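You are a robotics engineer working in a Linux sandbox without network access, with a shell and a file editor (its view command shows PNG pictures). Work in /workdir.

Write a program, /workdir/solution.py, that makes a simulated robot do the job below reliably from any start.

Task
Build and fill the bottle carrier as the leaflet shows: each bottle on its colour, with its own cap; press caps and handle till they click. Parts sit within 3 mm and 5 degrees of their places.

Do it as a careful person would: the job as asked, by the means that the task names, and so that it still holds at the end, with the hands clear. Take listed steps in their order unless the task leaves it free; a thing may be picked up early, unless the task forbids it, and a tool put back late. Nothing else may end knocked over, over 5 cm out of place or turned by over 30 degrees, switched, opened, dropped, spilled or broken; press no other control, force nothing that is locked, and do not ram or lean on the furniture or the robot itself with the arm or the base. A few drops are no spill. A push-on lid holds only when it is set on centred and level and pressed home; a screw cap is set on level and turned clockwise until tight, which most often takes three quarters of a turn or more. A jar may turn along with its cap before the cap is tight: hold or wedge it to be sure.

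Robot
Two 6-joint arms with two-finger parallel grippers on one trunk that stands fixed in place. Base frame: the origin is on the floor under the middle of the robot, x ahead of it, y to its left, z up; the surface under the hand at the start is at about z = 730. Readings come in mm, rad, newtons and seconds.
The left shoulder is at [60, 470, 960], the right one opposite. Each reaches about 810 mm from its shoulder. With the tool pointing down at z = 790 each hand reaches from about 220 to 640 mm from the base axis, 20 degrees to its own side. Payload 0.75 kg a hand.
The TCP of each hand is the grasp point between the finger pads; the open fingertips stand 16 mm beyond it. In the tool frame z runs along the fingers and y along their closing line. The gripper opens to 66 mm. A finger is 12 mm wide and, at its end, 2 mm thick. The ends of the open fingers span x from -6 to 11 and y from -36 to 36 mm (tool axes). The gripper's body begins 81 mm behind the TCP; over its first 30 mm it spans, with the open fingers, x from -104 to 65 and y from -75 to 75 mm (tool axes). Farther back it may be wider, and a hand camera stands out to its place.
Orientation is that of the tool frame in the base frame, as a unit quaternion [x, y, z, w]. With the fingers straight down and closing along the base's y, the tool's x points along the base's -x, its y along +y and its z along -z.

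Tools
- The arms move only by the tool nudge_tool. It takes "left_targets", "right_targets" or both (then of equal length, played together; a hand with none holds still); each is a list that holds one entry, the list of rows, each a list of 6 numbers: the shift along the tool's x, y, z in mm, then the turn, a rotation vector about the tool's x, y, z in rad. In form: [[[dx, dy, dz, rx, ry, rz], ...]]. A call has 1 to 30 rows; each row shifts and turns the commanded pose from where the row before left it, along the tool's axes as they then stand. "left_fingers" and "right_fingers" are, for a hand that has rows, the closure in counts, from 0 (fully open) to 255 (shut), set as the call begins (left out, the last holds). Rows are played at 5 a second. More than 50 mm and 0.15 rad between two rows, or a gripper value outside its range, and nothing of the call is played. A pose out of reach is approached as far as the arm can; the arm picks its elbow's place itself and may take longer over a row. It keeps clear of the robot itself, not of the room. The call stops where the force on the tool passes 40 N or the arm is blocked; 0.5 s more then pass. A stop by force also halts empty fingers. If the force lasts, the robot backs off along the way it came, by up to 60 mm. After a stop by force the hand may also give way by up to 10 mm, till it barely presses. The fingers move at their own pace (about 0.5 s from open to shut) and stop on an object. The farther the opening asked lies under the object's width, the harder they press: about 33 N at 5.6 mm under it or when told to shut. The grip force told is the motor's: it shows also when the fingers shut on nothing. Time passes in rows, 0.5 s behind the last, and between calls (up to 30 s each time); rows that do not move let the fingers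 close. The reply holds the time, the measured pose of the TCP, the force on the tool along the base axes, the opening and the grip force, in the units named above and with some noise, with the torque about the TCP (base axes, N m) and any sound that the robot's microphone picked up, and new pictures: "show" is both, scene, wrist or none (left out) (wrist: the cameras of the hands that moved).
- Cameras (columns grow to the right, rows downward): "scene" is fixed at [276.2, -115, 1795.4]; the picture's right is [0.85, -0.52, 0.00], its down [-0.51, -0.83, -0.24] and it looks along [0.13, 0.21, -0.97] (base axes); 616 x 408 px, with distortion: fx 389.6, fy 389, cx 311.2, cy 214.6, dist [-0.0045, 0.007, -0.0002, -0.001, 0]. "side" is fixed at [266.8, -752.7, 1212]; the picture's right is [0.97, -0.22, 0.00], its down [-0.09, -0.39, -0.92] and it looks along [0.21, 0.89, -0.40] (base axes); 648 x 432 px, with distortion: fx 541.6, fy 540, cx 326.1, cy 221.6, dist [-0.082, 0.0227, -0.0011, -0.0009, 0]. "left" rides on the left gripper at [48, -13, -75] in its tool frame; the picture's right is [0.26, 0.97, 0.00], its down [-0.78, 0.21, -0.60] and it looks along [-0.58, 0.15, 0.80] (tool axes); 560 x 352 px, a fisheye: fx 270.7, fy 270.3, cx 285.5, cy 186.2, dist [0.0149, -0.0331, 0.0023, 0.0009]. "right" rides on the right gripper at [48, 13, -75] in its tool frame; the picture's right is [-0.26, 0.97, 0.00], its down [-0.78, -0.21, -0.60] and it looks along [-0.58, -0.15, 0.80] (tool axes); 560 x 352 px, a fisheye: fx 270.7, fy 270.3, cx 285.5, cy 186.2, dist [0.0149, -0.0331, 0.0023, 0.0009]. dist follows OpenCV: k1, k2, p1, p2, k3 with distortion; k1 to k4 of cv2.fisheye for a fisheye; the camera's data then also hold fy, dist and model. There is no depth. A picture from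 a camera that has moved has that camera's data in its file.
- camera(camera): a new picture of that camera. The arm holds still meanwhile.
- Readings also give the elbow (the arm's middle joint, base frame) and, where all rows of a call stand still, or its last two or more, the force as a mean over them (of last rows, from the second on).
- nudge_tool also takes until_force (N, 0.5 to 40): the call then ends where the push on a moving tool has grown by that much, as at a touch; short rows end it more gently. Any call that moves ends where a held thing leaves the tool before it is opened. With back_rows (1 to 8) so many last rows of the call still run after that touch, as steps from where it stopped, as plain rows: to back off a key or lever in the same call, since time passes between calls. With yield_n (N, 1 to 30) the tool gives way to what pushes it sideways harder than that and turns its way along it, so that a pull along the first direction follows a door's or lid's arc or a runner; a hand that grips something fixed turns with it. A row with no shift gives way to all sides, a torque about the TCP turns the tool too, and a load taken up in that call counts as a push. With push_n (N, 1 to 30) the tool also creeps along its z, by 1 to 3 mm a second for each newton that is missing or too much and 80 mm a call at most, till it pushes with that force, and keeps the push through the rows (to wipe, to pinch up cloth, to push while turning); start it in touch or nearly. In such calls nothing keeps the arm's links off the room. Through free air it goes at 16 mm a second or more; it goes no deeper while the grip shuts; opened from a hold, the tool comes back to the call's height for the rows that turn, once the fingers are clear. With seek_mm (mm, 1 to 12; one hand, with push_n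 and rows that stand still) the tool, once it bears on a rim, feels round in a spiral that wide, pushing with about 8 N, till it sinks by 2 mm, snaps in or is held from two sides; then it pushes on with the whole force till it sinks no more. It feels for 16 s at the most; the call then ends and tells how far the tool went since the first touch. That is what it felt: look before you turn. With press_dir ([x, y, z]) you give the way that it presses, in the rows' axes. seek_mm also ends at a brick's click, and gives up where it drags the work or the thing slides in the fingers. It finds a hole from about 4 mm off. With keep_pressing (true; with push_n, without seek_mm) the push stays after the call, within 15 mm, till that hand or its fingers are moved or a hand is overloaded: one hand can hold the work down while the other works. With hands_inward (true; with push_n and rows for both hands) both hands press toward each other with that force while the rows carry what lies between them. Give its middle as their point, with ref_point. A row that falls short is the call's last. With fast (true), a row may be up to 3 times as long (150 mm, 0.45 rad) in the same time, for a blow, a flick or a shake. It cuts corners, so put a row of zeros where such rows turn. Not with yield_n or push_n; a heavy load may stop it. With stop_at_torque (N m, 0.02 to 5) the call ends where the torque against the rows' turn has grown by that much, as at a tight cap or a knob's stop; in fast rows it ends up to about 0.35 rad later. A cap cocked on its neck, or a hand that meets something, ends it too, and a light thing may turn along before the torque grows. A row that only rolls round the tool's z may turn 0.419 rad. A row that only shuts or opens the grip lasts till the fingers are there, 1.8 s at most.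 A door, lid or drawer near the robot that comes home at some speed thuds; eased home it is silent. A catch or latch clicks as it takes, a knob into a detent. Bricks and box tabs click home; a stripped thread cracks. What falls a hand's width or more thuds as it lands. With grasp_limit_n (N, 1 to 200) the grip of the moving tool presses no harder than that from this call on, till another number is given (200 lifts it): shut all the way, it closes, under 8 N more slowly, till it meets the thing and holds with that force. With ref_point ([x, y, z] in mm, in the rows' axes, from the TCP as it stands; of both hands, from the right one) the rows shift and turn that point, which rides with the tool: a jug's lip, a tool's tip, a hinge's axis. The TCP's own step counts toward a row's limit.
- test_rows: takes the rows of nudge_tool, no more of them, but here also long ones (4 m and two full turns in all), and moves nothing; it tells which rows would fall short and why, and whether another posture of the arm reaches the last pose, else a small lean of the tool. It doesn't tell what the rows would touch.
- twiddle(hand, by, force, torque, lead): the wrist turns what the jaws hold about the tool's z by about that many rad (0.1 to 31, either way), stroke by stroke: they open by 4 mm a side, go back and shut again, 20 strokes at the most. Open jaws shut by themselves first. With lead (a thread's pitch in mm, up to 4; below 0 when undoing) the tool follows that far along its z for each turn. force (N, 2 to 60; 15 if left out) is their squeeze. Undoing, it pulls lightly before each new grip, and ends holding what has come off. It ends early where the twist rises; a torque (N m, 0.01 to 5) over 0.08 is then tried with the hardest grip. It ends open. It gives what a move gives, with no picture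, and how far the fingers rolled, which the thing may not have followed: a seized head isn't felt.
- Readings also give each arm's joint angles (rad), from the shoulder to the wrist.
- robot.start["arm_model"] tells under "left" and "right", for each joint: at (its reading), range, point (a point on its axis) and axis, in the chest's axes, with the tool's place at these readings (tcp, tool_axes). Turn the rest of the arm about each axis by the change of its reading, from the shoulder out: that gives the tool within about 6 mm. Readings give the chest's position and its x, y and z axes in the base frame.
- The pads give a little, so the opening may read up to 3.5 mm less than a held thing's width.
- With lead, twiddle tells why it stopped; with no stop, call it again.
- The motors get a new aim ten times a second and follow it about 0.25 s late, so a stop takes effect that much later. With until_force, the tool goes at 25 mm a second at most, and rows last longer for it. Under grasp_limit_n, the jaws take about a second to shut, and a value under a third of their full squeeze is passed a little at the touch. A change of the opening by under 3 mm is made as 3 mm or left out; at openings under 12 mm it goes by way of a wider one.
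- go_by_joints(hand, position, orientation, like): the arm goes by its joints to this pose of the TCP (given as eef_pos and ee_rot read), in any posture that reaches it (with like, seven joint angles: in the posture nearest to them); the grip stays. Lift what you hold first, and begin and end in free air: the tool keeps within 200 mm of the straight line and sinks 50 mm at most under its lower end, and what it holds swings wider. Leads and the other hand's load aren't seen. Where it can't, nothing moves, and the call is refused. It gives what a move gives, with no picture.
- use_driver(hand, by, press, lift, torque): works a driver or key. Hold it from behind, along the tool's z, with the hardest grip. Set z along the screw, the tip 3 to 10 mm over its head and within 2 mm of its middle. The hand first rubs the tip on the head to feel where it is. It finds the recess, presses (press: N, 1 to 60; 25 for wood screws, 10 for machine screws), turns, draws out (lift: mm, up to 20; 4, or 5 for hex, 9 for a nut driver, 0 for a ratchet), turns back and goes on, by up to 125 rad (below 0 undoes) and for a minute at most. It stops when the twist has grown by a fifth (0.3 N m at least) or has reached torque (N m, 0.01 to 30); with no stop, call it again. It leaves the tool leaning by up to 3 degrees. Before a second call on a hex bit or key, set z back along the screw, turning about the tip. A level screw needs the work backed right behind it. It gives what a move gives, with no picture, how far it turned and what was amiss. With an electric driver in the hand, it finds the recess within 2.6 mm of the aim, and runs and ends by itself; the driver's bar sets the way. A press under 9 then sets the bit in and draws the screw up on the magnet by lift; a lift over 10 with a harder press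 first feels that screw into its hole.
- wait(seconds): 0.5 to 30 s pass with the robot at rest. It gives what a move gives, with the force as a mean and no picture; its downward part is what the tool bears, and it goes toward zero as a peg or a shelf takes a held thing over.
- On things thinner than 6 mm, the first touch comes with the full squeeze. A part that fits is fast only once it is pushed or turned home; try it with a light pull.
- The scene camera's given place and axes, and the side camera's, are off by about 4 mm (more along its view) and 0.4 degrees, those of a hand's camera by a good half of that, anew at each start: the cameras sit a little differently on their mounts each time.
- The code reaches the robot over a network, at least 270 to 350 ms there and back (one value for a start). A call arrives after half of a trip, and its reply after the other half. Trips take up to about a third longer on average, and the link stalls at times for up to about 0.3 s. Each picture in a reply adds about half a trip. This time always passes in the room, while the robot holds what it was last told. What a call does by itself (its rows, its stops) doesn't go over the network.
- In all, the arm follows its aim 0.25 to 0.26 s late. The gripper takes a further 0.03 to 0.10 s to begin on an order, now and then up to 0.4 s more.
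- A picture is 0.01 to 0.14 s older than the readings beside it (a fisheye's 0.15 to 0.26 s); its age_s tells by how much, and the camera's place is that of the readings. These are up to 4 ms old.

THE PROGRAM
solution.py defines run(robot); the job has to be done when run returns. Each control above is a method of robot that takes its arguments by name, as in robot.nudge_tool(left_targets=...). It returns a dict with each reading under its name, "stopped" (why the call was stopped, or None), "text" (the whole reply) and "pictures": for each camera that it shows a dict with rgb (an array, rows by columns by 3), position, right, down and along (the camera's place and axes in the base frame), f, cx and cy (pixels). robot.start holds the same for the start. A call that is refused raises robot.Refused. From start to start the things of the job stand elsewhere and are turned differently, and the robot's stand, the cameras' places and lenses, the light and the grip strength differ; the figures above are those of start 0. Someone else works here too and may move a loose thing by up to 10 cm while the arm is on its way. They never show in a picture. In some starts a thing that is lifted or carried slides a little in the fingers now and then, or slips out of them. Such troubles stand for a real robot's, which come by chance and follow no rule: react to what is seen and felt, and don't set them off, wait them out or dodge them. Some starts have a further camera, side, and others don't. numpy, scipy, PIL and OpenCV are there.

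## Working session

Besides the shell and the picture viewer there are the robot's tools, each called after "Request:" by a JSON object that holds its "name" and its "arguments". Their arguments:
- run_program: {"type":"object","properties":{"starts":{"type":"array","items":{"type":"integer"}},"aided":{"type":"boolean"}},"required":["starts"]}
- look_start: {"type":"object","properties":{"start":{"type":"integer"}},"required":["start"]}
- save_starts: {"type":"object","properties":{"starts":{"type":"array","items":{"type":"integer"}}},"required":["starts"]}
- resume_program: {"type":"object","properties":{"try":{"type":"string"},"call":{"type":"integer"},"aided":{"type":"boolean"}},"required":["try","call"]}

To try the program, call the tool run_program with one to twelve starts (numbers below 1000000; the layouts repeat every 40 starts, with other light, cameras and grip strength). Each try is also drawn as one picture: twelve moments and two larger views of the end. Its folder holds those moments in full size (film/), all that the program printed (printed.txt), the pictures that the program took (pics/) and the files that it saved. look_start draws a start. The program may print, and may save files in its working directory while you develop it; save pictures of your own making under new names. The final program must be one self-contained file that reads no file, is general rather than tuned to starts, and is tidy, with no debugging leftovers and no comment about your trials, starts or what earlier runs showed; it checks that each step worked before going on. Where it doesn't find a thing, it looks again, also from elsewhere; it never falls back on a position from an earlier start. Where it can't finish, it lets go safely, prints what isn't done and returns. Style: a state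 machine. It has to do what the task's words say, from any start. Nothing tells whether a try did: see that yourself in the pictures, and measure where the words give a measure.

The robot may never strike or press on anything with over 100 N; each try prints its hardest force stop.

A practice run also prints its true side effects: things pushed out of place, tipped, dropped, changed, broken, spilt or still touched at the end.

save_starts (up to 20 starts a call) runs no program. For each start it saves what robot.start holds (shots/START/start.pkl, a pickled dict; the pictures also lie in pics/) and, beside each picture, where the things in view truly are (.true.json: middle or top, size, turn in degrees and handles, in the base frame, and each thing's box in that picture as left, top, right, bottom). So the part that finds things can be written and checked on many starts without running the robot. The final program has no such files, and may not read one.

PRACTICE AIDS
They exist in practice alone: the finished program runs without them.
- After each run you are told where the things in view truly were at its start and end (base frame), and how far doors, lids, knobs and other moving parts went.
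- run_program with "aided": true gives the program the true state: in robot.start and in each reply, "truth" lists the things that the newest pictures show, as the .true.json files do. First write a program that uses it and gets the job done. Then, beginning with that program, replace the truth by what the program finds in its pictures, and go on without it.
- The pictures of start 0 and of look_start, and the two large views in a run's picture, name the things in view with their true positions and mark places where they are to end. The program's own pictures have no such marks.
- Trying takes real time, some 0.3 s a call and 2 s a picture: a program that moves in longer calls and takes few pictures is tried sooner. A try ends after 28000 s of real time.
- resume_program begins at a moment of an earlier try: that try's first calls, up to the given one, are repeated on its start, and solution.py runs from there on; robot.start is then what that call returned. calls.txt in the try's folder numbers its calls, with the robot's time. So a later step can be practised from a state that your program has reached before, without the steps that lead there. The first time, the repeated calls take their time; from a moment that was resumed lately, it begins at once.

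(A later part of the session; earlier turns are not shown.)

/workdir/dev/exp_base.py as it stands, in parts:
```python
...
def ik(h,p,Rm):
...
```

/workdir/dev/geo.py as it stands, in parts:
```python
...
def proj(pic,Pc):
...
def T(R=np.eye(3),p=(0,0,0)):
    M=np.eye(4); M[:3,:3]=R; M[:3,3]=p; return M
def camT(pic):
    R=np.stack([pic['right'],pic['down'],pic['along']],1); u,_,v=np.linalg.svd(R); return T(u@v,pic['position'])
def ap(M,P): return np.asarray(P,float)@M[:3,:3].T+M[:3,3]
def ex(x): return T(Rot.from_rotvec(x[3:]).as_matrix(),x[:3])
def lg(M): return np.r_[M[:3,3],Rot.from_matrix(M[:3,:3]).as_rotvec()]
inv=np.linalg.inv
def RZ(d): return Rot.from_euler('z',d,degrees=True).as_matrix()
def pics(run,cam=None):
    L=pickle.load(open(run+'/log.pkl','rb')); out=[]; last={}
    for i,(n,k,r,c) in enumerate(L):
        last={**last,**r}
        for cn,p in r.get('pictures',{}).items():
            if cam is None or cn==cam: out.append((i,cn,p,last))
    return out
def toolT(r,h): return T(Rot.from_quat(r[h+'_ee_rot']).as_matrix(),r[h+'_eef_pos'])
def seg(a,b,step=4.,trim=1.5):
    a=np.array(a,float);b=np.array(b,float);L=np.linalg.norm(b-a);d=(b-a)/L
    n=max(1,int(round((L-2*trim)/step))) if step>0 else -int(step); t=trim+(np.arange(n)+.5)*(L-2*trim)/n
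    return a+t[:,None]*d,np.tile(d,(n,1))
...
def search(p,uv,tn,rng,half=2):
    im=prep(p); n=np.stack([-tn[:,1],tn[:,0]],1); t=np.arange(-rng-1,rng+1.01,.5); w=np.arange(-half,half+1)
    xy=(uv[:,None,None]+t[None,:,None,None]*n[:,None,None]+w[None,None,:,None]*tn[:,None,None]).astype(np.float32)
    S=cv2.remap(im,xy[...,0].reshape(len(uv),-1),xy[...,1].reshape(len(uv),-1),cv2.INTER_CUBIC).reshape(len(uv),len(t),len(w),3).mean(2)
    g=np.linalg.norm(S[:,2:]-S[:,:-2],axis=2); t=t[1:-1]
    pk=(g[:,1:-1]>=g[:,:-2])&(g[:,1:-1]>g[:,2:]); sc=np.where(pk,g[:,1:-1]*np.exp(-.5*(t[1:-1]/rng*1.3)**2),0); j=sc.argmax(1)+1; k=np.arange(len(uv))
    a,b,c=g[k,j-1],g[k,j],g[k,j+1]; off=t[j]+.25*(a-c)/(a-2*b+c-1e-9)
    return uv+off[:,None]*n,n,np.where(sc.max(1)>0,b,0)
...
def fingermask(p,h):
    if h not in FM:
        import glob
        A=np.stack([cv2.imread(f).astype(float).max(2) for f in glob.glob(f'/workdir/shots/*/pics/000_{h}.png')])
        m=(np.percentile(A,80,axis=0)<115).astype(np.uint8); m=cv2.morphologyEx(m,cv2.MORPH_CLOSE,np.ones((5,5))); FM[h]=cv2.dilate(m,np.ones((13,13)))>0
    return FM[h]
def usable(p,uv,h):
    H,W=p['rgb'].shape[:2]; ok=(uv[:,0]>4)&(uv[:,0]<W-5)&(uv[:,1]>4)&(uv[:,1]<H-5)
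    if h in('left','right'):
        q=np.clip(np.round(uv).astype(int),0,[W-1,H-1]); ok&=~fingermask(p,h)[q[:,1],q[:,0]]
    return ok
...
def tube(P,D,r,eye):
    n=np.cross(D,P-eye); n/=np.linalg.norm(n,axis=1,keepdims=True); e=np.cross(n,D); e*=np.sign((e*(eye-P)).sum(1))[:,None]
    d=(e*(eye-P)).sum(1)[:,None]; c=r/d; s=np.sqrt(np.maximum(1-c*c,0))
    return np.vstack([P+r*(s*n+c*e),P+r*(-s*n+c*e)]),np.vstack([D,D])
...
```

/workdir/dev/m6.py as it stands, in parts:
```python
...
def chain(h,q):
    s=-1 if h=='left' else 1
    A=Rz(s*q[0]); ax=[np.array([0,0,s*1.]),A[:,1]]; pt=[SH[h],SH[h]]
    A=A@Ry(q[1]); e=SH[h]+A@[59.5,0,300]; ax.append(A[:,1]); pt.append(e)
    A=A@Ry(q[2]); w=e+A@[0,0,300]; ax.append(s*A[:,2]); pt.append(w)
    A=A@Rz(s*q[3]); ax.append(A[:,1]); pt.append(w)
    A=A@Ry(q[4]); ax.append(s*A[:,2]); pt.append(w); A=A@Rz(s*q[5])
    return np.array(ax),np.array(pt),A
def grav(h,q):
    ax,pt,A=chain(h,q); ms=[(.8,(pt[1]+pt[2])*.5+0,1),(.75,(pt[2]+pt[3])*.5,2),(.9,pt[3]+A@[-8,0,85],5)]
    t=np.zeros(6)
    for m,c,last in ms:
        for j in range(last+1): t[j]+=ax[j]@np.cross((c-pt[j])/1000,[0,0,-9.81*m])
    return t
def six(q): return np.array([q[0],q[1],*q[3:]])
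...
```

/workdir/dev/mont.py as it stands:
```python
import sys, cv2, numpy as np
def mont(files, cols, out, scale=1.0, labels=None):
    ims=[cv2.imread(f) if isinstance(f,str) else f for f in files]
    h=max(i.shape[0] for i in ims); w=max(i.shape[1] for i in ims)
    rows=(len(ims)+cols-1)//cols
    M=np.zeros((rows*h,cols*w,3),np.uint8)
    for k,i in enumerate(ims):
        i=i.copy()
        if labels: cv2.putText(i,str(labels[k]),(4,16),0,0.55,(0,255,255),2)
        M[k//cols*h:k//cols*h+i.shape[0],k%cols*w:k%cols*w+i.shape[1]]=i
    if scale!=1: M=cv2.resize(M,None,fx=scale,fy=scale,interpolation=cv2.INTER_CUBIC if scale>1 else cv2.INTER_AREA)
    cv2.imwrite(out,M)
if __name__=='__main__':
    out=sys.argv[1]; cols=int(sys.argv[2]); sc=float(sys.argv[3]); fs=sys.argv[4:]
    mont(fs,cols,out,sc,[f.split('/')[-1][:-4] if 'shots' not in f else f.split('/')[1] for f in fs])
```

View /workdir/view/a.png

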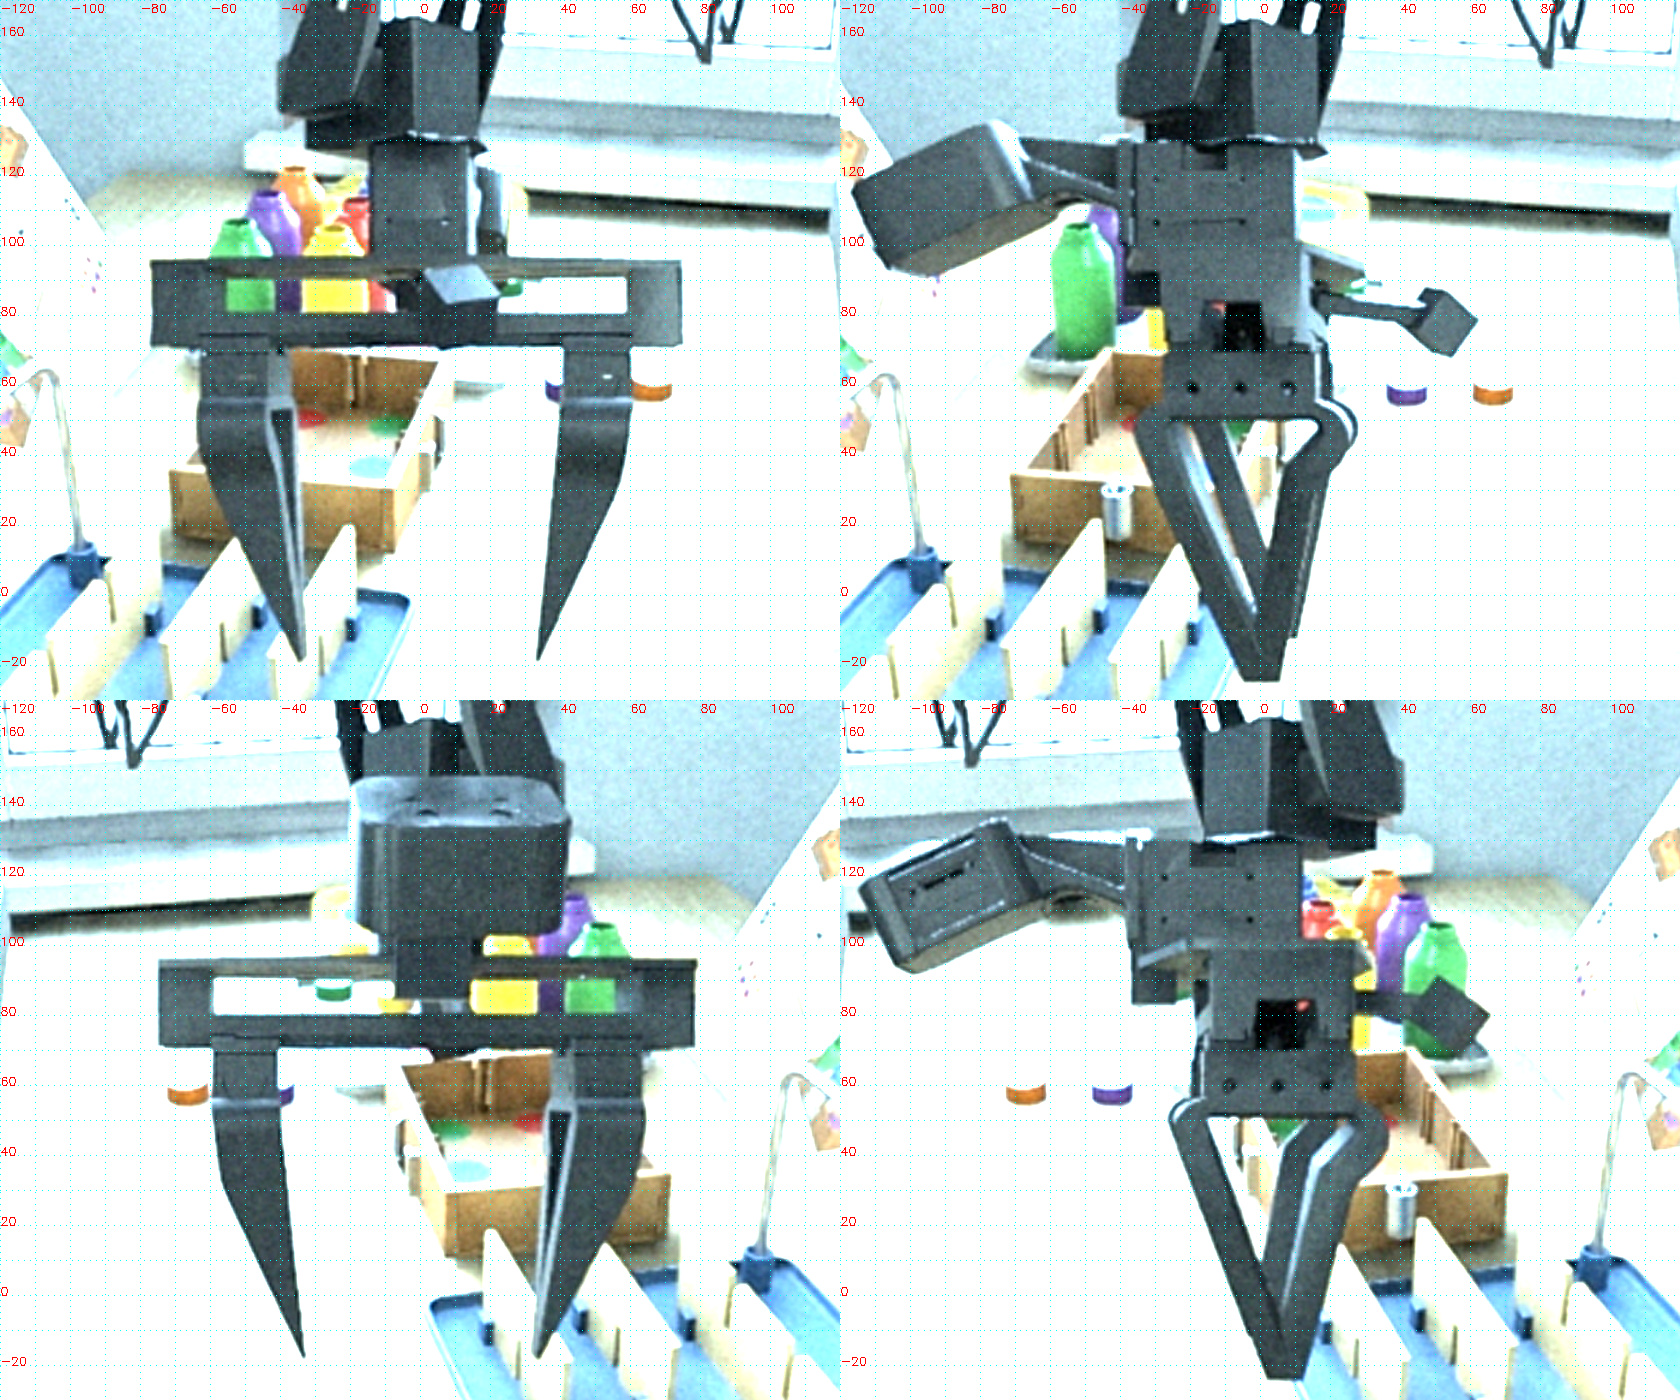

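```bash
cd /workdir
python - <<'EOF'
import json,glob
d=json.load(open('shots/0/pics/000_left.true.json')); print({k:(v if k!='things' else v[:2]) for k,v in d.items()})
import sys; sys.path.insert(0,'dev')
from geo import *
from exp_base import ik
from m6 import chain,six,grav
L=pickle.load(open('runs/006_start0/log.pkl','rb'))
print(L[5][2].keys()); print(L[-8][2]['text'])
X=[];Y=[];G=[]
for n,k,r,c in L[14:100]:
    if 'right_force' not in r: continue
    q=six(np.array(r['right_joint angles'])); qc=six(ik('right',*c['right'])[0]); ax,pt,A=chain('right',q); p=np.array(r['right_eef_pos'])
    tau=np.cross(ax,(p-pt)/1000)@np.array(r['right_force'])+ax@np.array(r['right_torque'])
    X.append(q-qc);Y.append(tau)
X=np.array(X);Y=np.array(Y)
for j in range(6):
    a=np.polyfit(X[:,j],Y[:,j],1); print(j,a,np.std(np.polyval(a,X[:,j])-Y[:,j]).round(3),np.degrees([X[:,j].min(),X[:,j].max()]))
L=pickle.load(open('runs/007_start0/log.pkl','rb'))
print([(k.get('right_fingers'),r['right_grip_width']) for n,k,r,c in L[3:17] if 'right_grip_width' in r])
EOF
```

```text
{'time_s': 0.0, 'things': [{'name': 'plywood carrier base', 'centre': [528.0, 112.0, 755.0], 'size': [239.0, 153.0, 50.0], 'yaw': -91.0, 'tilt': 0, 'foot_top_z': [730.0, 780.0], 'box': [34, 48, 191, 190]}, {'name': 'long divider', 'centre': [578.0, -170.0, 766.0], 'size': [186.0, 5.0, 60.0], 'yaw': -88.0, 'tilt': 0, 'foot_top_z': [736.0, 796.0], 'box': [-12, 141, -5, 158]}]}
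dict_keys(['stopped', 'text', 'every row is in reach', 'pictures'])
time_s: 142.8
left_eef_pos: [298.9, 379.7, 1000.6]
left_ee_rot: [0.002, 1.0, 0.002, -0.006]
left_force: [1.0, -0.5, 0.3]
left_mean force: [0.03, -0.14, 0.02]
left_torque: [0.0, 0.02, -0.02]
left_grip_width: 66.0
left_gripper_force: 0.1
left_joint angles: [0.361, -0.311, 0.0, 2.094, 0.002, 1.372, 0.356]
left_elbow: [26.9, 481.9, 1264.0]
right_eef_pos: [295.6, -46.9, 778.5]
right_ee_rot: [-0.496, 0.861, 0.055, 0.099]
right_force: [1.0, 1.4, -2.8]
right_mean force: [1.52, 1.74, -3.02]
right_torque: [0.11, -0.04, 0.0]
right_grip_width: 0.0
right_gripper_force: 0.1
right_joint angles: [1.066, 0.595, 0.0, 1.716, -0.014, 0.606, 0.031]
right_elbow: [164.9, -280.2, 1174.8]
right joints allow a turn about the tool's z of: [2.967, -2.967]
chest position: [-0.1, -0.2, 960.0]
chest axes: [[1.0, 0.0, 0.0], [0.0, 1.0, 0.0], [0.0, 0.0, 1.0]]
stops so far: 1, the hardest at 41 N
0 [22.9  -0.12] 0.24 [-0.29  0.21]
1 [75.73 -0.99] 1.461 [-3.62  1.97]
2 [92.53 -0.52] 0.625 [-0.1   0.85]
3 [ 0.55 -0.02] 0.065 [-0.42  0.6 ]
4 [25.01 -0.09] 0.657 [-0.35  3.86]
5 [1.01 0.01] 0.026 [-0.52  0.57]
[(0, 66.0), (60, 49.9), (120, 35.0), (180, 18.9), (235, 5.9), (255, 0.0), (0, 65.7)]
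```

```bash
cd /workdir; python - <<'EOF'
import sys; sys.path.insert(0,'dev')
from geo import *
from exp_base import ik
from m6 import chain,six,grav
L=pickle.load(open('runs/006_start0/log.pkl','rb'))
for i,(n,k,r,c) in list(enumerate(L))[74:96]:
    q=six(np.array(r['right_joint angles'])); qc=six(ik('right',*c['right'])[0]); ax,pt,A=chain('right',q); p=np.array(r['right_eef_pos'])
    f=np.array(r.get('right_mean force',r['right_force']))
    tau=np.cross(ax,(p-pt)/1000)@f+ax@np.array(r['right_torque'])
    print(i,p,f,'lag',np.degrees(q-qc),'tau',tau)
# lag vs posture, by direction
for run in ('005_start0','005_start3','005_start4'):
  L=pickle.load(open(f'runs/{run}/log.pkl','rb'))
  for h in('left','right'):
    prev=None; D=[]
    for n,k,r,c in L:
        if h+'_joint angles' not in r: continue
        q=six(np.array(r[h+'_joint angles']))
        if prev is not None and k and (h+'_targets' in k or k.get('hand')==h) and ik(h,*c[h])[0] is not None:
            qc=six(ik(h,*c[h])[0]); D.append(np.r_[np.degrees(q-prev),np.degrees(q-qc),grav(h,q)])
        prev=q
    D=np.array(D); s=''
    for j in range(6):
        for sg in(1,-1):
            m=D[:,j]*sg>2
            if m.sum(): s+=f' {np.median(D[m,6+j]):5.2f}'
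        s+=' |'
    print(run,h,len(D),s)
EOF
```

```text
74 [297.  -45.8 761.1] [-1.64 -3.22  1.39] lag [-0.02  0.41  0.5  -0.05  0.53  0.08] tau [-0.09  0.12  1.18  0.    0.72  0.02]
75 [297.2 -45.5 758.7] [-1.12 -3.18  1.83] lag [-0.02  0.36  0.45 -0.05  0.63  0.07] tau [-0.3  -0.13  0.97 -0.03  0.65  0.02]
76 [297.3 -45.6 755.9] [-1.42 -3.18  2.09] lag [-0.02  0.37  0.46 -0.04  0.62  0.18] tau [-0.17 -0.2   0.98  0.02  0.68  0.03]
77 [297.1 -45.6 752.6] [-1.44 -2.82  1.9 ] lag [-0.02  0.31  0.36 -0.03  0.71  0.17] tau [-0.07 -0.11  0.96  0.02  0.68  0.02]
78 [297.9 -44.7 751.1] [-1.04 -1.23  2.08] lag [-0.02  0.26  0.38 -0.03  0.46  0.17] tau [ 0.13 -0.58  0.22  0.06  0.31  0.02]
79 [297.8 -44.7 748. ] [-0.68 -1.37  2.09] lag [-0.02  0.26  0.4  -0.02  0.55  0.16] tau [-0.04 -0.58  0.2   0.03  0.3   0.01]
80 [297.8 -44.7 746.2] [-1.6  -3.36  5.27] lag [-0.02  0.02  0.43 -0.07  0.64  0.15] tau [-0.13 -1.61  0.35 -0.02  0.63  0.01]
81 [298.  -44.7 746.1] [-3.74 -7.81 13.13] lag [-0.02 -0.38  0.47 -0.07  1.01  0.15] tau [-0.3  -4.24  0.53 -0.03  1.36  0.03]
82 [298.1 -44.7 746. ] [ -6.31 -12.43  20.57] lag [-0.02 -0.79  0.51 -0.06  1.26  0.14] tau [-0.3  -6.61  0.94 -0.06  2.15  0.01]
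83 [298.2 -44.6 746. ] [ -8.16 -16.87  26.95] lag [-0.02 -1.21  0.56 -0.06  1.63  0.13] tau [-0.54 -8.54  1.44 -0.11  2.92 -0.01]
84 [299.6 -45.6 746.6] [ -9.9  -19.7   31.52] lag [-0.25 -1.62  0.61 -0.16  2.22  0.13] tau [ -0.54 -10.8    0.9   -0.08   2.6    0.02]
85 [298.9 -45.2 746.5] [-1.87 -3.76  1.37] lag [-0.14 -2.04  0.56 -0.16  2.58  0.12] tau [-0.09  0.22  1.37  0.02  0.74  0.01]
86 [299.  -45.1 746.3] [-2.49 -5.87  7.14] lag [-0.14 -2.34  0.62 -0.15  2.93  0.11] tau [-0.3  -1.94  0.98 -0.08  1.07 -0.03]
87 [299.1 -45.1 746.2] [ -5.24 -10.54  15.63] lag [-0.14 -2.76  0.69 -0.15  3.17  0.11] tau [-0.33 -4.81  1.16  0.01  1.82  0.05]
88 [299.3 -45.  746.1] [ -8.18 -15.55  24.28] lag [-0.14 -3.19  0.77 -0.14  3.52  0.1 ] tau [-0.25 -7.55  1.59 -0.01  2.77  0.02]
89 [299.3 -45.  746.1] [ -9.54 -18.44  28.55] lag [-0.14 -3.62  0.85 -0.13  3.86  0.2 ] tau [-0.33 -8.87  1.89 -0.1   3.26 -0.03]
90 [299.2 -45.  746.2] [ -7.94 -14.52  22.11] lag [-0.14 -2.76  0.58 -0.15  3.28  0.11] tau [-0.11 -6.97  1.46  0.    2.43  0.01]
91 [299.  -45.1 746.2] [-4.04 -6.23 11.9 ] lag [-0.14 -1.92  0.44 -0.16  2.58  0.12] tau [ 0.27 -4.06  0.19  0.02  1.03 -0.04]
92 [298.6 -45.5 746.4] [ 0.22  0.54 -0.23] lag [-0.14 -1.09  0.33 -0.17  2.14  0.13] tau [ 0.05 -0.18 -0.34  0.01 -0.27 -0.01]
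93 [297.4 -46.9 747.2] [ 1.87  3.33 -3.75] lag [-0.14 -0.5   0.24 -0.18  2.1   0.15] tau [-0.    0.88 -0.75 -0.02 -0.7  -0.  ]
94 [297.5 -46.9 752.9] [ 1.81  2.62 -3.26] lag [-0.14 -0.49  0.17 -0.19  2.16  0.16] tau [-0.16  0.8  -0.59 -0.03 -0.59  0.02]
95 [297.3 -46.8 758.8] [ 1.41  3.16 -3.33] lag [-0.02 -0.43  0.13 -0.09  2.2   0.17] tau [ 0.15  0.82 -0.65  0.   -0.63 -0.01]
005_start0 left 67  -0.23  0.16 | -0.32  1.24 | -0.86  0.23 | -1.07 -0.36 |  0.19  0.61 |  0.05  0.54 |
005_start0 right 59  -0.13  0.13 | -0.40  1.41 | -0.87  0.29 | -0.09  0.17 | -0.04  0.63 | -0.51  0.16 |
005_start3 left 67  -2.00 -1.57 | -2.40 -1.35 |  9.29 10.43 |  1.91  1.34 | -9.34 -6.06 |  0.36  5.41 |
005_start3 right 59  -0.04  0.25 | -0.40  1.35 | -0.57  0.32 | -0.20  0.24 | -0.08  0.41 | -0.28  0.25 |
005_start4 left 67  -0.16  0.27 | -0.25  1.24 | -0.43  0.40 | -1.15 -0.67 | -0.39  0.38 | -0.08  0.46 |
005_start4 right 59  -0.17  0.17 | -0.43  1.27 | -0.66  0.35 | -0.42  0.15 |  0.01  0.46 | -0.26  0.31 |
```

```bash
cd /workdir; cat > dev/c1.py <<'EOF'
import sys; sys.path.insert(0,'dev')
from geo import *
C=['red','orange','yellow','green','blue','purple']
from collections import defaultdict
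D=defaultdict(list)
def hsv(c):
    h,s,v=cv2.cvtColor(np.float32(c)[None,None]/255,cv2.COLOR_RGB2HSV)[0,0]; return [h if h<330 else h-360,s*100,v*100]
for s in range(40):
    st=pickle.load(open(f'shots/{s}/start.pkl','rb'))
    for cam in('scene','left','side'):
        p=st['pictures'][cam]; im=p['rgb']; H,W=im.shape[:2]
        th=json.load(open(f'shots/{s}/pics/000_{cam}.true.json'))['things']
        def samp(u,v,r=1):
            u=int(round(u));v=int(round(v))
            if not(r<=u<W-r and r<=v<H-r): return None
            if cam=='left' and fingermask(p,cam)[v,u]: return None
            c=np.median(im[v-r:v+r+1,u-r:u+r+1].reshape(-1,3),0)
            return c if c.max()>35 else None
        for t in th:
            b=t['box']; n=t['name']; c=samp((b[0]+b[2])/2,(b[1]+b[3])/2)
            if c is None: continue
            if 'cap' in n or ('bottle' in n and cam!='side'): D[n.replace(' juice',''),cam].append(hsv(c))
        if cam=='scene':
            Mi=inv(camT(p))
            for t in th:
                M=T(RZ(t['yaw']),[*t['centre'][:2],730])
                if 'base' in t['name']:
                    for k,n in enumerate(C):
                        c=samp(*proj(p,ap(Mi@M,[(k%3-1)*64,4.5+(33 if k<3 else -33),7])))
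                        if c is not None: D[n+' dot',cam].append(hsv(c))
                    c=samp(*proj(p,ap(Mi@M,[32,4,7])))
                    if c is not None: D['floor',cam].append(hsv(c))
                if 'long' in t['name']:
                    c=samp(*proj(p,ap(Mi@M,[100,-60,7])))
                    if c is not None: D['tray',cam].append(hsv(c))
            c=samp(*proj(p,ap(Mi,[330,60,730])))
            if c is not None: D['table',cam].append(hsv(c))
for k in sorted(D):
    a=np.array(D[k]); print(k,len(a),*[np.percentile(a[:,j],[5,25,50,75,95]).round().astype(int) for j in range(3)])
EOF
python dev/c1.py; python dev/mont.py view/a.png 5 .68 $(for i in $(seq 0 2 39); do echo shots/$i/pics/000_left.png; done)
```

```text
Traceback (most recent call last):
  File "/workdir/dev/c1.py", line 20, in <module>
    b=t['box']; n=t['name']; c=samp((b[0]+b[2])/2,(b[1]+b[3])/2)
      ~^^^^^^^
KeyError: 'box'
```

View /workdir/view/a.png

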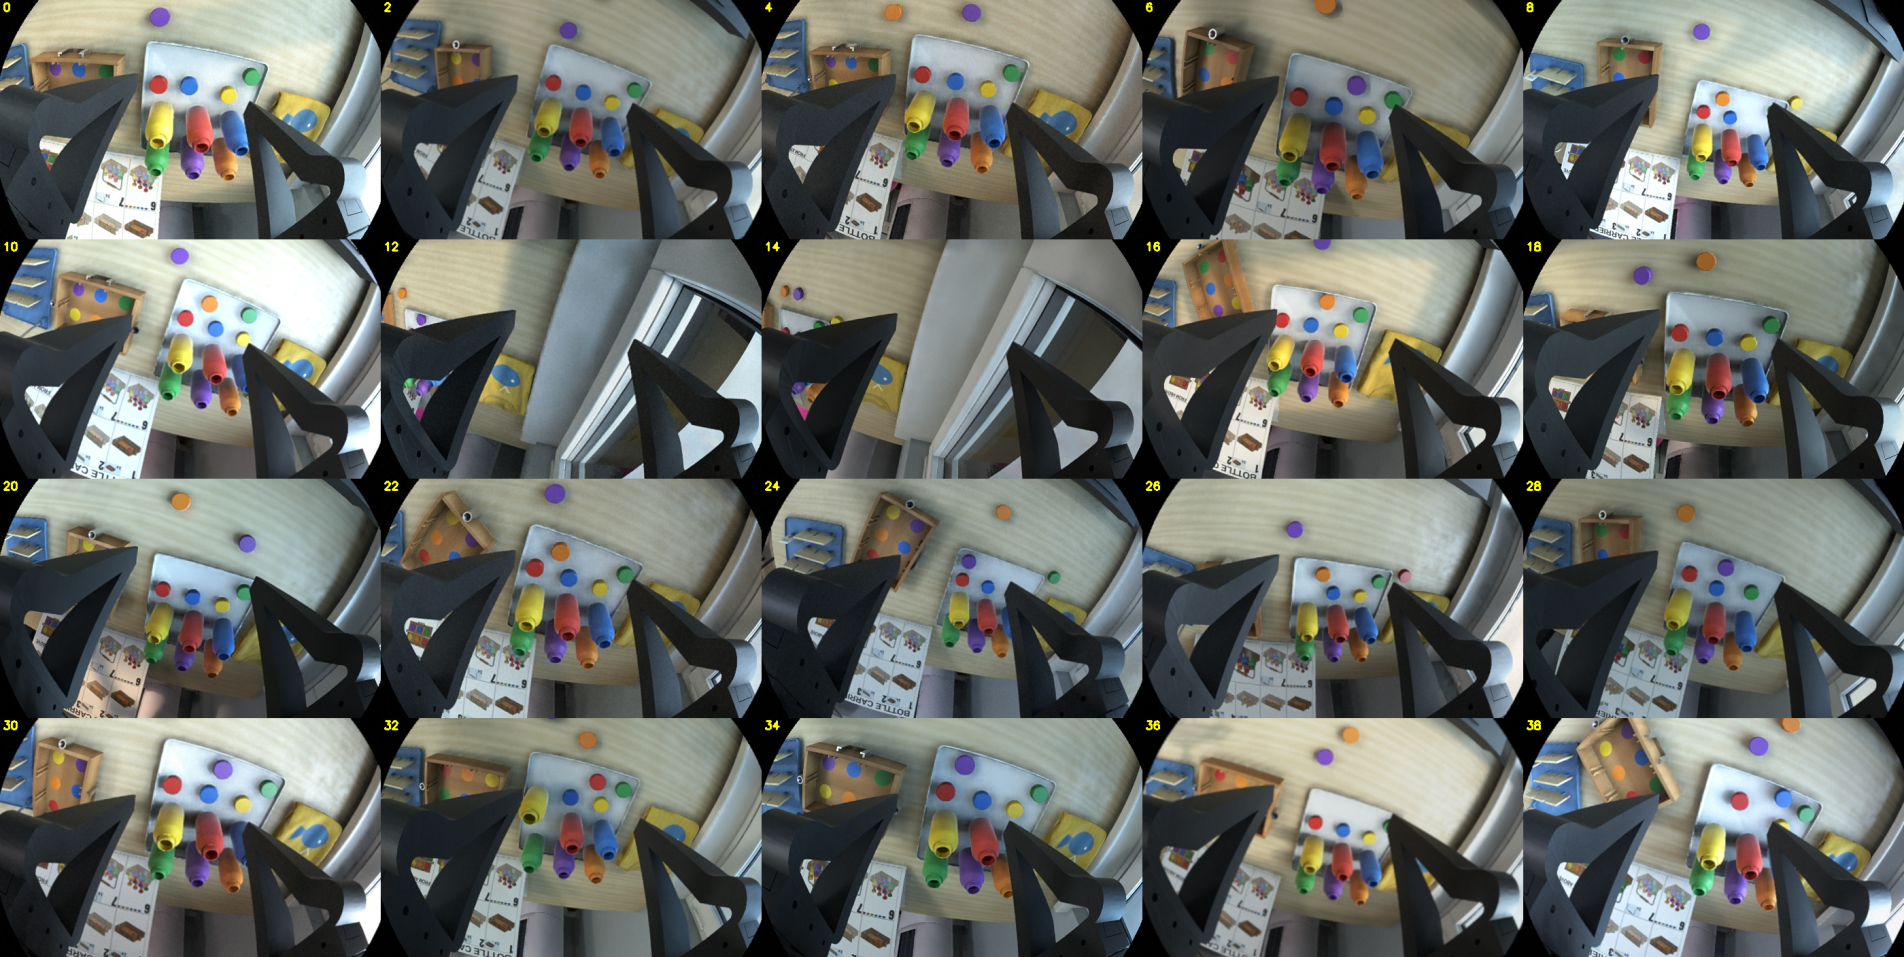

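```bash
cd /workdir; sed -i "s/            b=t\['box'\]; n=/            if 'box' not in t: continue\n            b=t['box']; n=/" dev/c1.py; python dev/c1.py; python - <<'EOF'
import sys; sys.path.insert(0,'dev')
from geo import *
for h in('left','right'):
    A=[];B=[]
    for s in range(40):
        st=pickle.load(open(f'shots/{s}/start.pkl','rb')); M=inv(toolT(st,h))@camT(st['pictures'][h]); A.append(M); p=st['pictures'][h]; B.append([*st[h+'_eef_pos'],p['f'],p['cx'],p['cy']])
    d=np.array([lg(inv(A[0])@M) for M in A]); d[:,3:]=np.degrees(d[:,3:]); print(h,np.mean([M[:3,3] for M in A],0),d.std(0),np.min(B,0),np.max(B,0))
EOF
```

```text
('blue bottle', 'left') 32 [214 216 217 218 223] [51 60 65 67 70] [42 48 53 64 71]
('blue bottle', 'scene') 38 [214 216 217 221 227] [47 57 63 65 67] [32 40 48 57 70]
('blue cap', 'left') 33 [215 217 218 219 219] [70 74 76 77 78] [51 62 68 82 95]
('blue cap', 'scene') 40 [215 216 218 218 219] [63 67 71 74 76] [54 66 71 80 96]
('blue cap', 'side') 40 [214 217 218 219 221] [46 61 69 73 77] [23 27 33 42 53]
('blue dot', 'scene') 40 [208 216 218 219 220] [24 68 71 73 75] [25 46 55 65 79]
('floor', 'scene') 39 [ 27  30  32  33 206] [14 40 45 50 54] [24 42 49 56 68]
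('green bottle', 'left') 34 [121 129 132 134 142] [49 53 54 56 58] [38 42 53 58 73]
('green bottle', 'scene') 40 [113 120 125 129 133] [48 50 51 53 55] [33 40 42 49 57]
('green cap', 'left') 29 [135 137 141 152 156] [44 49 55 60 63] [44 49 53 62 79]
('green cap', 'scene') 34 [133 139 145 149 166] [40 47 53 57 64] [42 48 55 62 77]
('green cap', 'side') 39 [130 136 146 154 172] [27 48 56 59 62] [18 24 27 34 54]
('green dot', 'scene') 40 [113 126 130 139 210] [19 48 55 58 61] [20 25 33 38 51]
('orange bottle', 'left') 33 [21 24 27 28 30] [65 67 70 71 73] [35 46 48 56 66]
('orange bottle', 'scene') 39 [19 23 26 27 30] [60 67 70 72 75] [36 45 55 61 72]
('orange cap', 'left') 30 [27 28 30 31 32] [58 67 72 73 78] [58 64 75 85 96]
('orange cap', 'scene') 40 [23 26 28 29 31] [33 57 60 67 73] [61 65 72 81 96]
('orange cap', 'side') 39 [15 18 21 24 27] [15 43 55 66 72] [26 33 42 49 75]
('orange dot', 'scene') 40 [ 24  27  28  30 193] [28 64 70 75 78] [24 55 64 73 92]
('purple bottle', 'left') 39 [249 259 263 267 277] [45 48 50 52 55] [29 39 44 56 75]
('purple bottle', 'scene') 40 [256 261 266 271 277] [38 42 46 49 52] [29 36 42 47 59]
('purple dot', 'scene') 39 [204 255 262 266 272] [16 44 53 55 58] [21 30 39 47 61]
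('red bottle', 'left') 35 [-1  1  3  4  5] [56 59 62 64 67] [43 51 59 69 88]
('red bottle', 'scene') 40 [ 3  5  6  7 10] [58 63 66 68 71] [42 46 51 57 69]
('red cap', 'left') 34 [-3  0  2  3  4] [52 65 68 70 74] [40 50 59 70 83]
('red cap', 'scene') 40 [-12  -3  -1   1   2] [43 55 60 63 69] [44 55 61 71 80]
('red cap', 'side') 39 [-23 -13  -2  27 324] [11 22 33 58 70] [23 37 50 56 69]
('red dot', 'scene') 40 [ -2   0   2   4 204] [21 57 63 68 75] [18 34 42 51 66]
('table', 'scene') 39 [ 56  63  90 110 210] [ 8  9 12 15 28] [28 51 60 71 78]
('tray', 'scene') 40 [204 210 211 213 214] [14 44 49 53 58] [46 51 57 66 80]
('yellow bottle', 'left') 33 [51 55 56 57 63] [61 65 66 68 71] [ 45  60  74  83 100]
('yellow bottle', 'scene') 40 [45 49 51 53 56] [65 70 73 74 76] [47 52 58 65 79]
('yellow cap', 'left') 29 [50 53 55 57 60] [50 61 69 72 76] [58 64 71 81 96]
('yellow cap', 'scene') 36 [51 54 56 58 62] [40 50 56 63 70] [54 65 71 80 92]
('yellow cap', 'side') 40 [42 48 51 54 60] [19 50 59 69 79] [26 32 38 46 53]
('yellow dot', 'scene') 38 [ 47  50  53  57 213] [21 59 71 76 79] [20 31 50 64 76]
left [ 47.6  -12.62 -75.3 ] [0.63 0.6  0.36 0.06 0.07 0.06] [231.  153.6 983.  270.7 285.5 186.2] [ 446.9  780.6 1076.   270.7  285.5  186.2]
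right [ 47.62  12.72 -74.55] [0.38 0.35 0.23 0.07 0.06 0.05] [ 275.3 -172.8  953.7  270.7  285.5  186.2] [ 390.2    7.8 1060.8  270.7  285.5  186.2]
```

```bash
cd /workdir; cat > dev/m8.py <<'EOF'
import sys; sys.path.insert(0,'dev')
from geo import *
from mont import mont
from scipy.sparse import lil_matrix
V=[]; cams={}
for i,c,p,r in pics('runs/007_start0'):
    if c in('left','right') and i>0:
        M=inv(toolT(r,c))@camT(p); print(c,M[:3,3],np.degrees(Rot.from_matrix(M[:3,:3]).as_rotvec()),r[c+'_grip_width'])
        if r[c+'_grip_width']>15: V.append([p,cams.setdefault((0,c),len(cams)),M,r[c+'_grip_width']]); 
NOM={c:[v[2] for v in V if v[1]==cams[0,c]][1] for c in('left','right')}
for s in range(1,40):
    st=pickle.load(open(f'shots/{s}/start.pkl','rb'))
    for c in('left','right'): V.append([st['pictures'][c],cams.setdefault((s,c),len(cams)),NOM[c],66.])
par=dict(ax0=-4,ay0=0,ax1=-22,ay1=4.5,cx0=8,cy0=1.2,cx1=14,cy1=16,tz=17,bx=20,bz=-46,br=8)
K=list(par)
def model(q,w,eye):
    P=[];D=[]
    for s in(-1,1):
        y=lambda v:s*(w/2+v)
        for e in (seg([q['ax0'],y(q['ay0']),16],[q['ax1'],y(q['ay1']),-30],-14,2.),seg([q['cx0'],y(q['cy0']),16],[q['cx1'],y(q['cy1']),-15],-12,2.),seg([q['ax0'],y(q['ay0']),q['tz']],[q['cx0'],y(q['ay0']),q['tz']],-5,2.5)):
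            P.append(e[0]);D.append(e[1])
        a,b=tube(*seg([q['bx'],y(17),q['bz']],[q['bx'],y(25),q['bz']],-5,0),q['br'],eye); k=a[:,2]>a[:,2].mean(); P.append(a[k]);D.append(b[k])
    return np.vstack(P),np.vstack(D)
def srch(p,uv,tn,rng): return search(p,uv,tn,rng)
x=np.r_[[par[k] for k in K],np.zeros(6*len(cams))]; x0=x.copy(); n0=len(K); sc=np.array([1,1,1,.01,.01,.01])
def pred(x,v,tang=False):
    M=v[2]@ex(x[n0+6*v[1]:n0+6*v[1]+6]*sc); P,D=model(dict(zip(K,x)),v[3],M[:3,3]); uv=proj(v[0],ap(inv(M),P))
    if not tang: return uv
    tn=proj(v[0],ap(inv(M),P+.05*D))-uv; return uv,tn/np.linalg.norm(tn,axis=1,keepdims=True)
if __name__=='__main__':
  for rng in (16,12,8,5,3,2):
    obs=[]
    for v in V:
        uv,tn=pred(x,v,True); q,n,g=srch(v[0],uv,tn,rng); obs.append((q,n,np.minimum(g/15,1)*usable(v[0],uv,'')))
    m=len(obs[0][0])
    def res(x): return np.r_[np.concatenate([((pred(x,v)-q)*n).sum(1)*w for v,(q,n,w) in zip(V,obs)]),(x-x0)[:n0]*.02,(x[n0:].reshape(-1,6)/[2,2,2,.4,.4,.4]).ravel()*rng/10]
    S=lil_matrix((m*len(V)+len(x),len(x)))
    for j,v in enumerate(V): S[j*m:(j+1)*m,:n0]=1; S[j*m:(j+1)*m,n0+6*v[1]:n0+6*v[1]+6]=1
    for j in range(len(x)): S[m*len(V)+j,j]=1
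    s=least_squares(res,x,jac_sparsity=S,loss='cauchy',f_scale=rng/4,max_nfev=15,x_scale='jac'); x=s.x
    print(rng,np.median(abs(s.fun[:m*len(V)])).round(2),dict(zip(K,x.round(2).tolist())))
  E=x[n0:].reshape(-1,6); print(E[0::2].mean(0),E[0::2].std(0),E[1::2].mean(0),E[1::2].std(0)); print(E[:2]); print(np.median(abs(s.fun[:m*len(V)].reshape(-1,m)),0))
  out=[]
  for v in [V[0],V[3],V[5],V[8],V[20],V[33]]:
    im=cv2.resize(cv2.convertScaleAbs(v[0]['rgb'][...,::-1].copy(),alpha=1.5),None,fx=1.5,fy=1.5,interpolation=cv2.INTER_CUBIC)
    for u in (pred(x,v)+.5)*1.5-.5: cv2.circle(im,tuple(np.round(u*16).astype(int)),20,(0,0,255),-1,cv2.LINE_AA,4)
    out.append(im[100:])
  mont(out,2,'view/a.png'); pickle.dump((x,cams),open('dev/fing.pkl','wb'))
EOF
time python dev/m8.py
```

```text
right [ 47.57  12.25 -74.3 ] [-25.76 -33.3  100.79] 66.0
right [ 47.62  11.84 -74.47] [-25.86 -33.2  100.83] 49.9
right [ 47.51  12.07 -74.45] [-25.72 -33.27 100.81] 35.0
right [ 47.55  12.27 -74.45] [-25.84 -33.32 100.81] 18.9
right [ 47.47  12.18 -74.51] [-25.84 -33.32 100.81] 5.9
right [ 47.53  12.07 -74.55] [-25.73 -33.24 100.82] 0.0
right [ 47.55  11.97 -74.45] [-25.85 -33.29 100.82] 65.7
left [ 47.33 -11.91 -75.47] [-31.06 -24.01  72.37] 66.0
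left [ 47.41 -12.01 -75.35] [-31.1  -24.01  72.37] 49.9
left [ 47.01 -11.8  -75.49] [-31.05 -24.04  72.37] 35.0
left [ 47.19 -11.9  -75.35] [-31.1  -24.05  72.36] 18.9
left [ 47.28 -11.99 -75.4 ] [-31.06 -24.06  72.33] 5.9
left [ 46.83 -12.1  -75.48] [-31.11 -23.99  72.42] 0.0
left [ 46.84 -12.08 -75.66] [-31.12 -23.92  72.35] 65.7
16 0.58 {'ax0': -2.37, 'ay0': 0.01, 'ax1': -20.21, 'ay1': 5.22, 'cx0': 8.05, 'cy0': 3.14, 'cx1': 14.04, 'cy1': 16.82, 'tz': 17.49, 'bx': 19.42, 'bz': -46.79, 'br': 7.51}
12 0.34 {'ax0': -2.52, 'ay0': 0.04, 'ax1': -20.01, 'ay1': 5.17, 'cx0': 7.93, 'cy0': 3.27, 'cx1': 14.06, 'cy1': 16.92, 'tz': 17.7, 'bx': 19.28, 'bz': -47.03, 'br': 7.44}
8 0.26 {'ax0': -2.56, 'ay0': 0.11, 'ax1': -19.92, 'ay1': 5.1, 'cx0': 7.88, 'cy0': 3.49, 'cx1': 14.03, 'cy1': 17.09, 'tz': 17.85, 'bx': 19.23, 'bz': -47.09, 'br': 7.43}
5 0.21 {'ax0': -2.57, 'ay0': 0.13, 'ax1': -19.79, 'ay1': 5.04, 'cx0': 7.86, 'cy0': 3.56, 'cx1': 14.02, 'cy1': 17.13, 'tz': 17.88, 'bx': 19.24, 'bz': -47.13, 'br': 7.42}
3 0.17 {'ax0': -2.58, 'ay0': 0.14, 'ax1': -19.68, 'ay1': 4.99, 'cx0': 7.81, 'cy0': 3.69, 'cx1': 13.99, 'cy1': 17.22, 'tz': 17.89, 'bx': 19.24, 'bz': -47.15, 'br': 7.42}
2 0.15 {'ax0': -2.59, 'ay0': 0.14, 'ax1': -19.61, 'ay1': 4.95, 'cx0': 7.8, 'cy0': 3.75, 'cx1': 13.98, 'cy1': 17.25, 'tz': 17.9, 'bx': 19.24, 'bz': -47.16, 'br': 7.42}
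[ 0.08 -0.67  2.    0.03  0.1   0.08] [1.03 1.02 2.59 0.66 0.51 0.48] [ 0.46  0.17  0.13  0.08  0.02 -0.06] [1.03 1.09 2.98 0.85 0.49 0.88]
[[ 0.96  0.89  3.28 -0.62  0.41 -0.13]
 [ 0.3  -0.16 -1.77  0.04  0.37  0.02]]
[0.19 0.13 0.14 0.13 0.1  0.09 0.11 0.07 0.1  0.13 0.17 0.15 0.2  0.23 0.21 0.18 0.19 0.17 0.14 0.13 0.16 0.11 0.11 0.13 0.14 0.09 0.12 0.11 0.11 0.11 0.12 0.7  0.41 0.42 0.57 0.58 0.15 0.14 0.13
 0.12 0.12 0.09 0.11 0.1  0.11 0.13 0.14 0.15 0.2  0.19 0.24 0.15 0.19 0.14 0.14 0.14 0.13 0.14 0.09 0.11 0.12 0.15 0.13 0.13 0.11 0.12 0.13 0.91 0.58 0.33 0.33 0.53]
real	0m48.986s
user	0m48.690s
sys	0m0.343s
```

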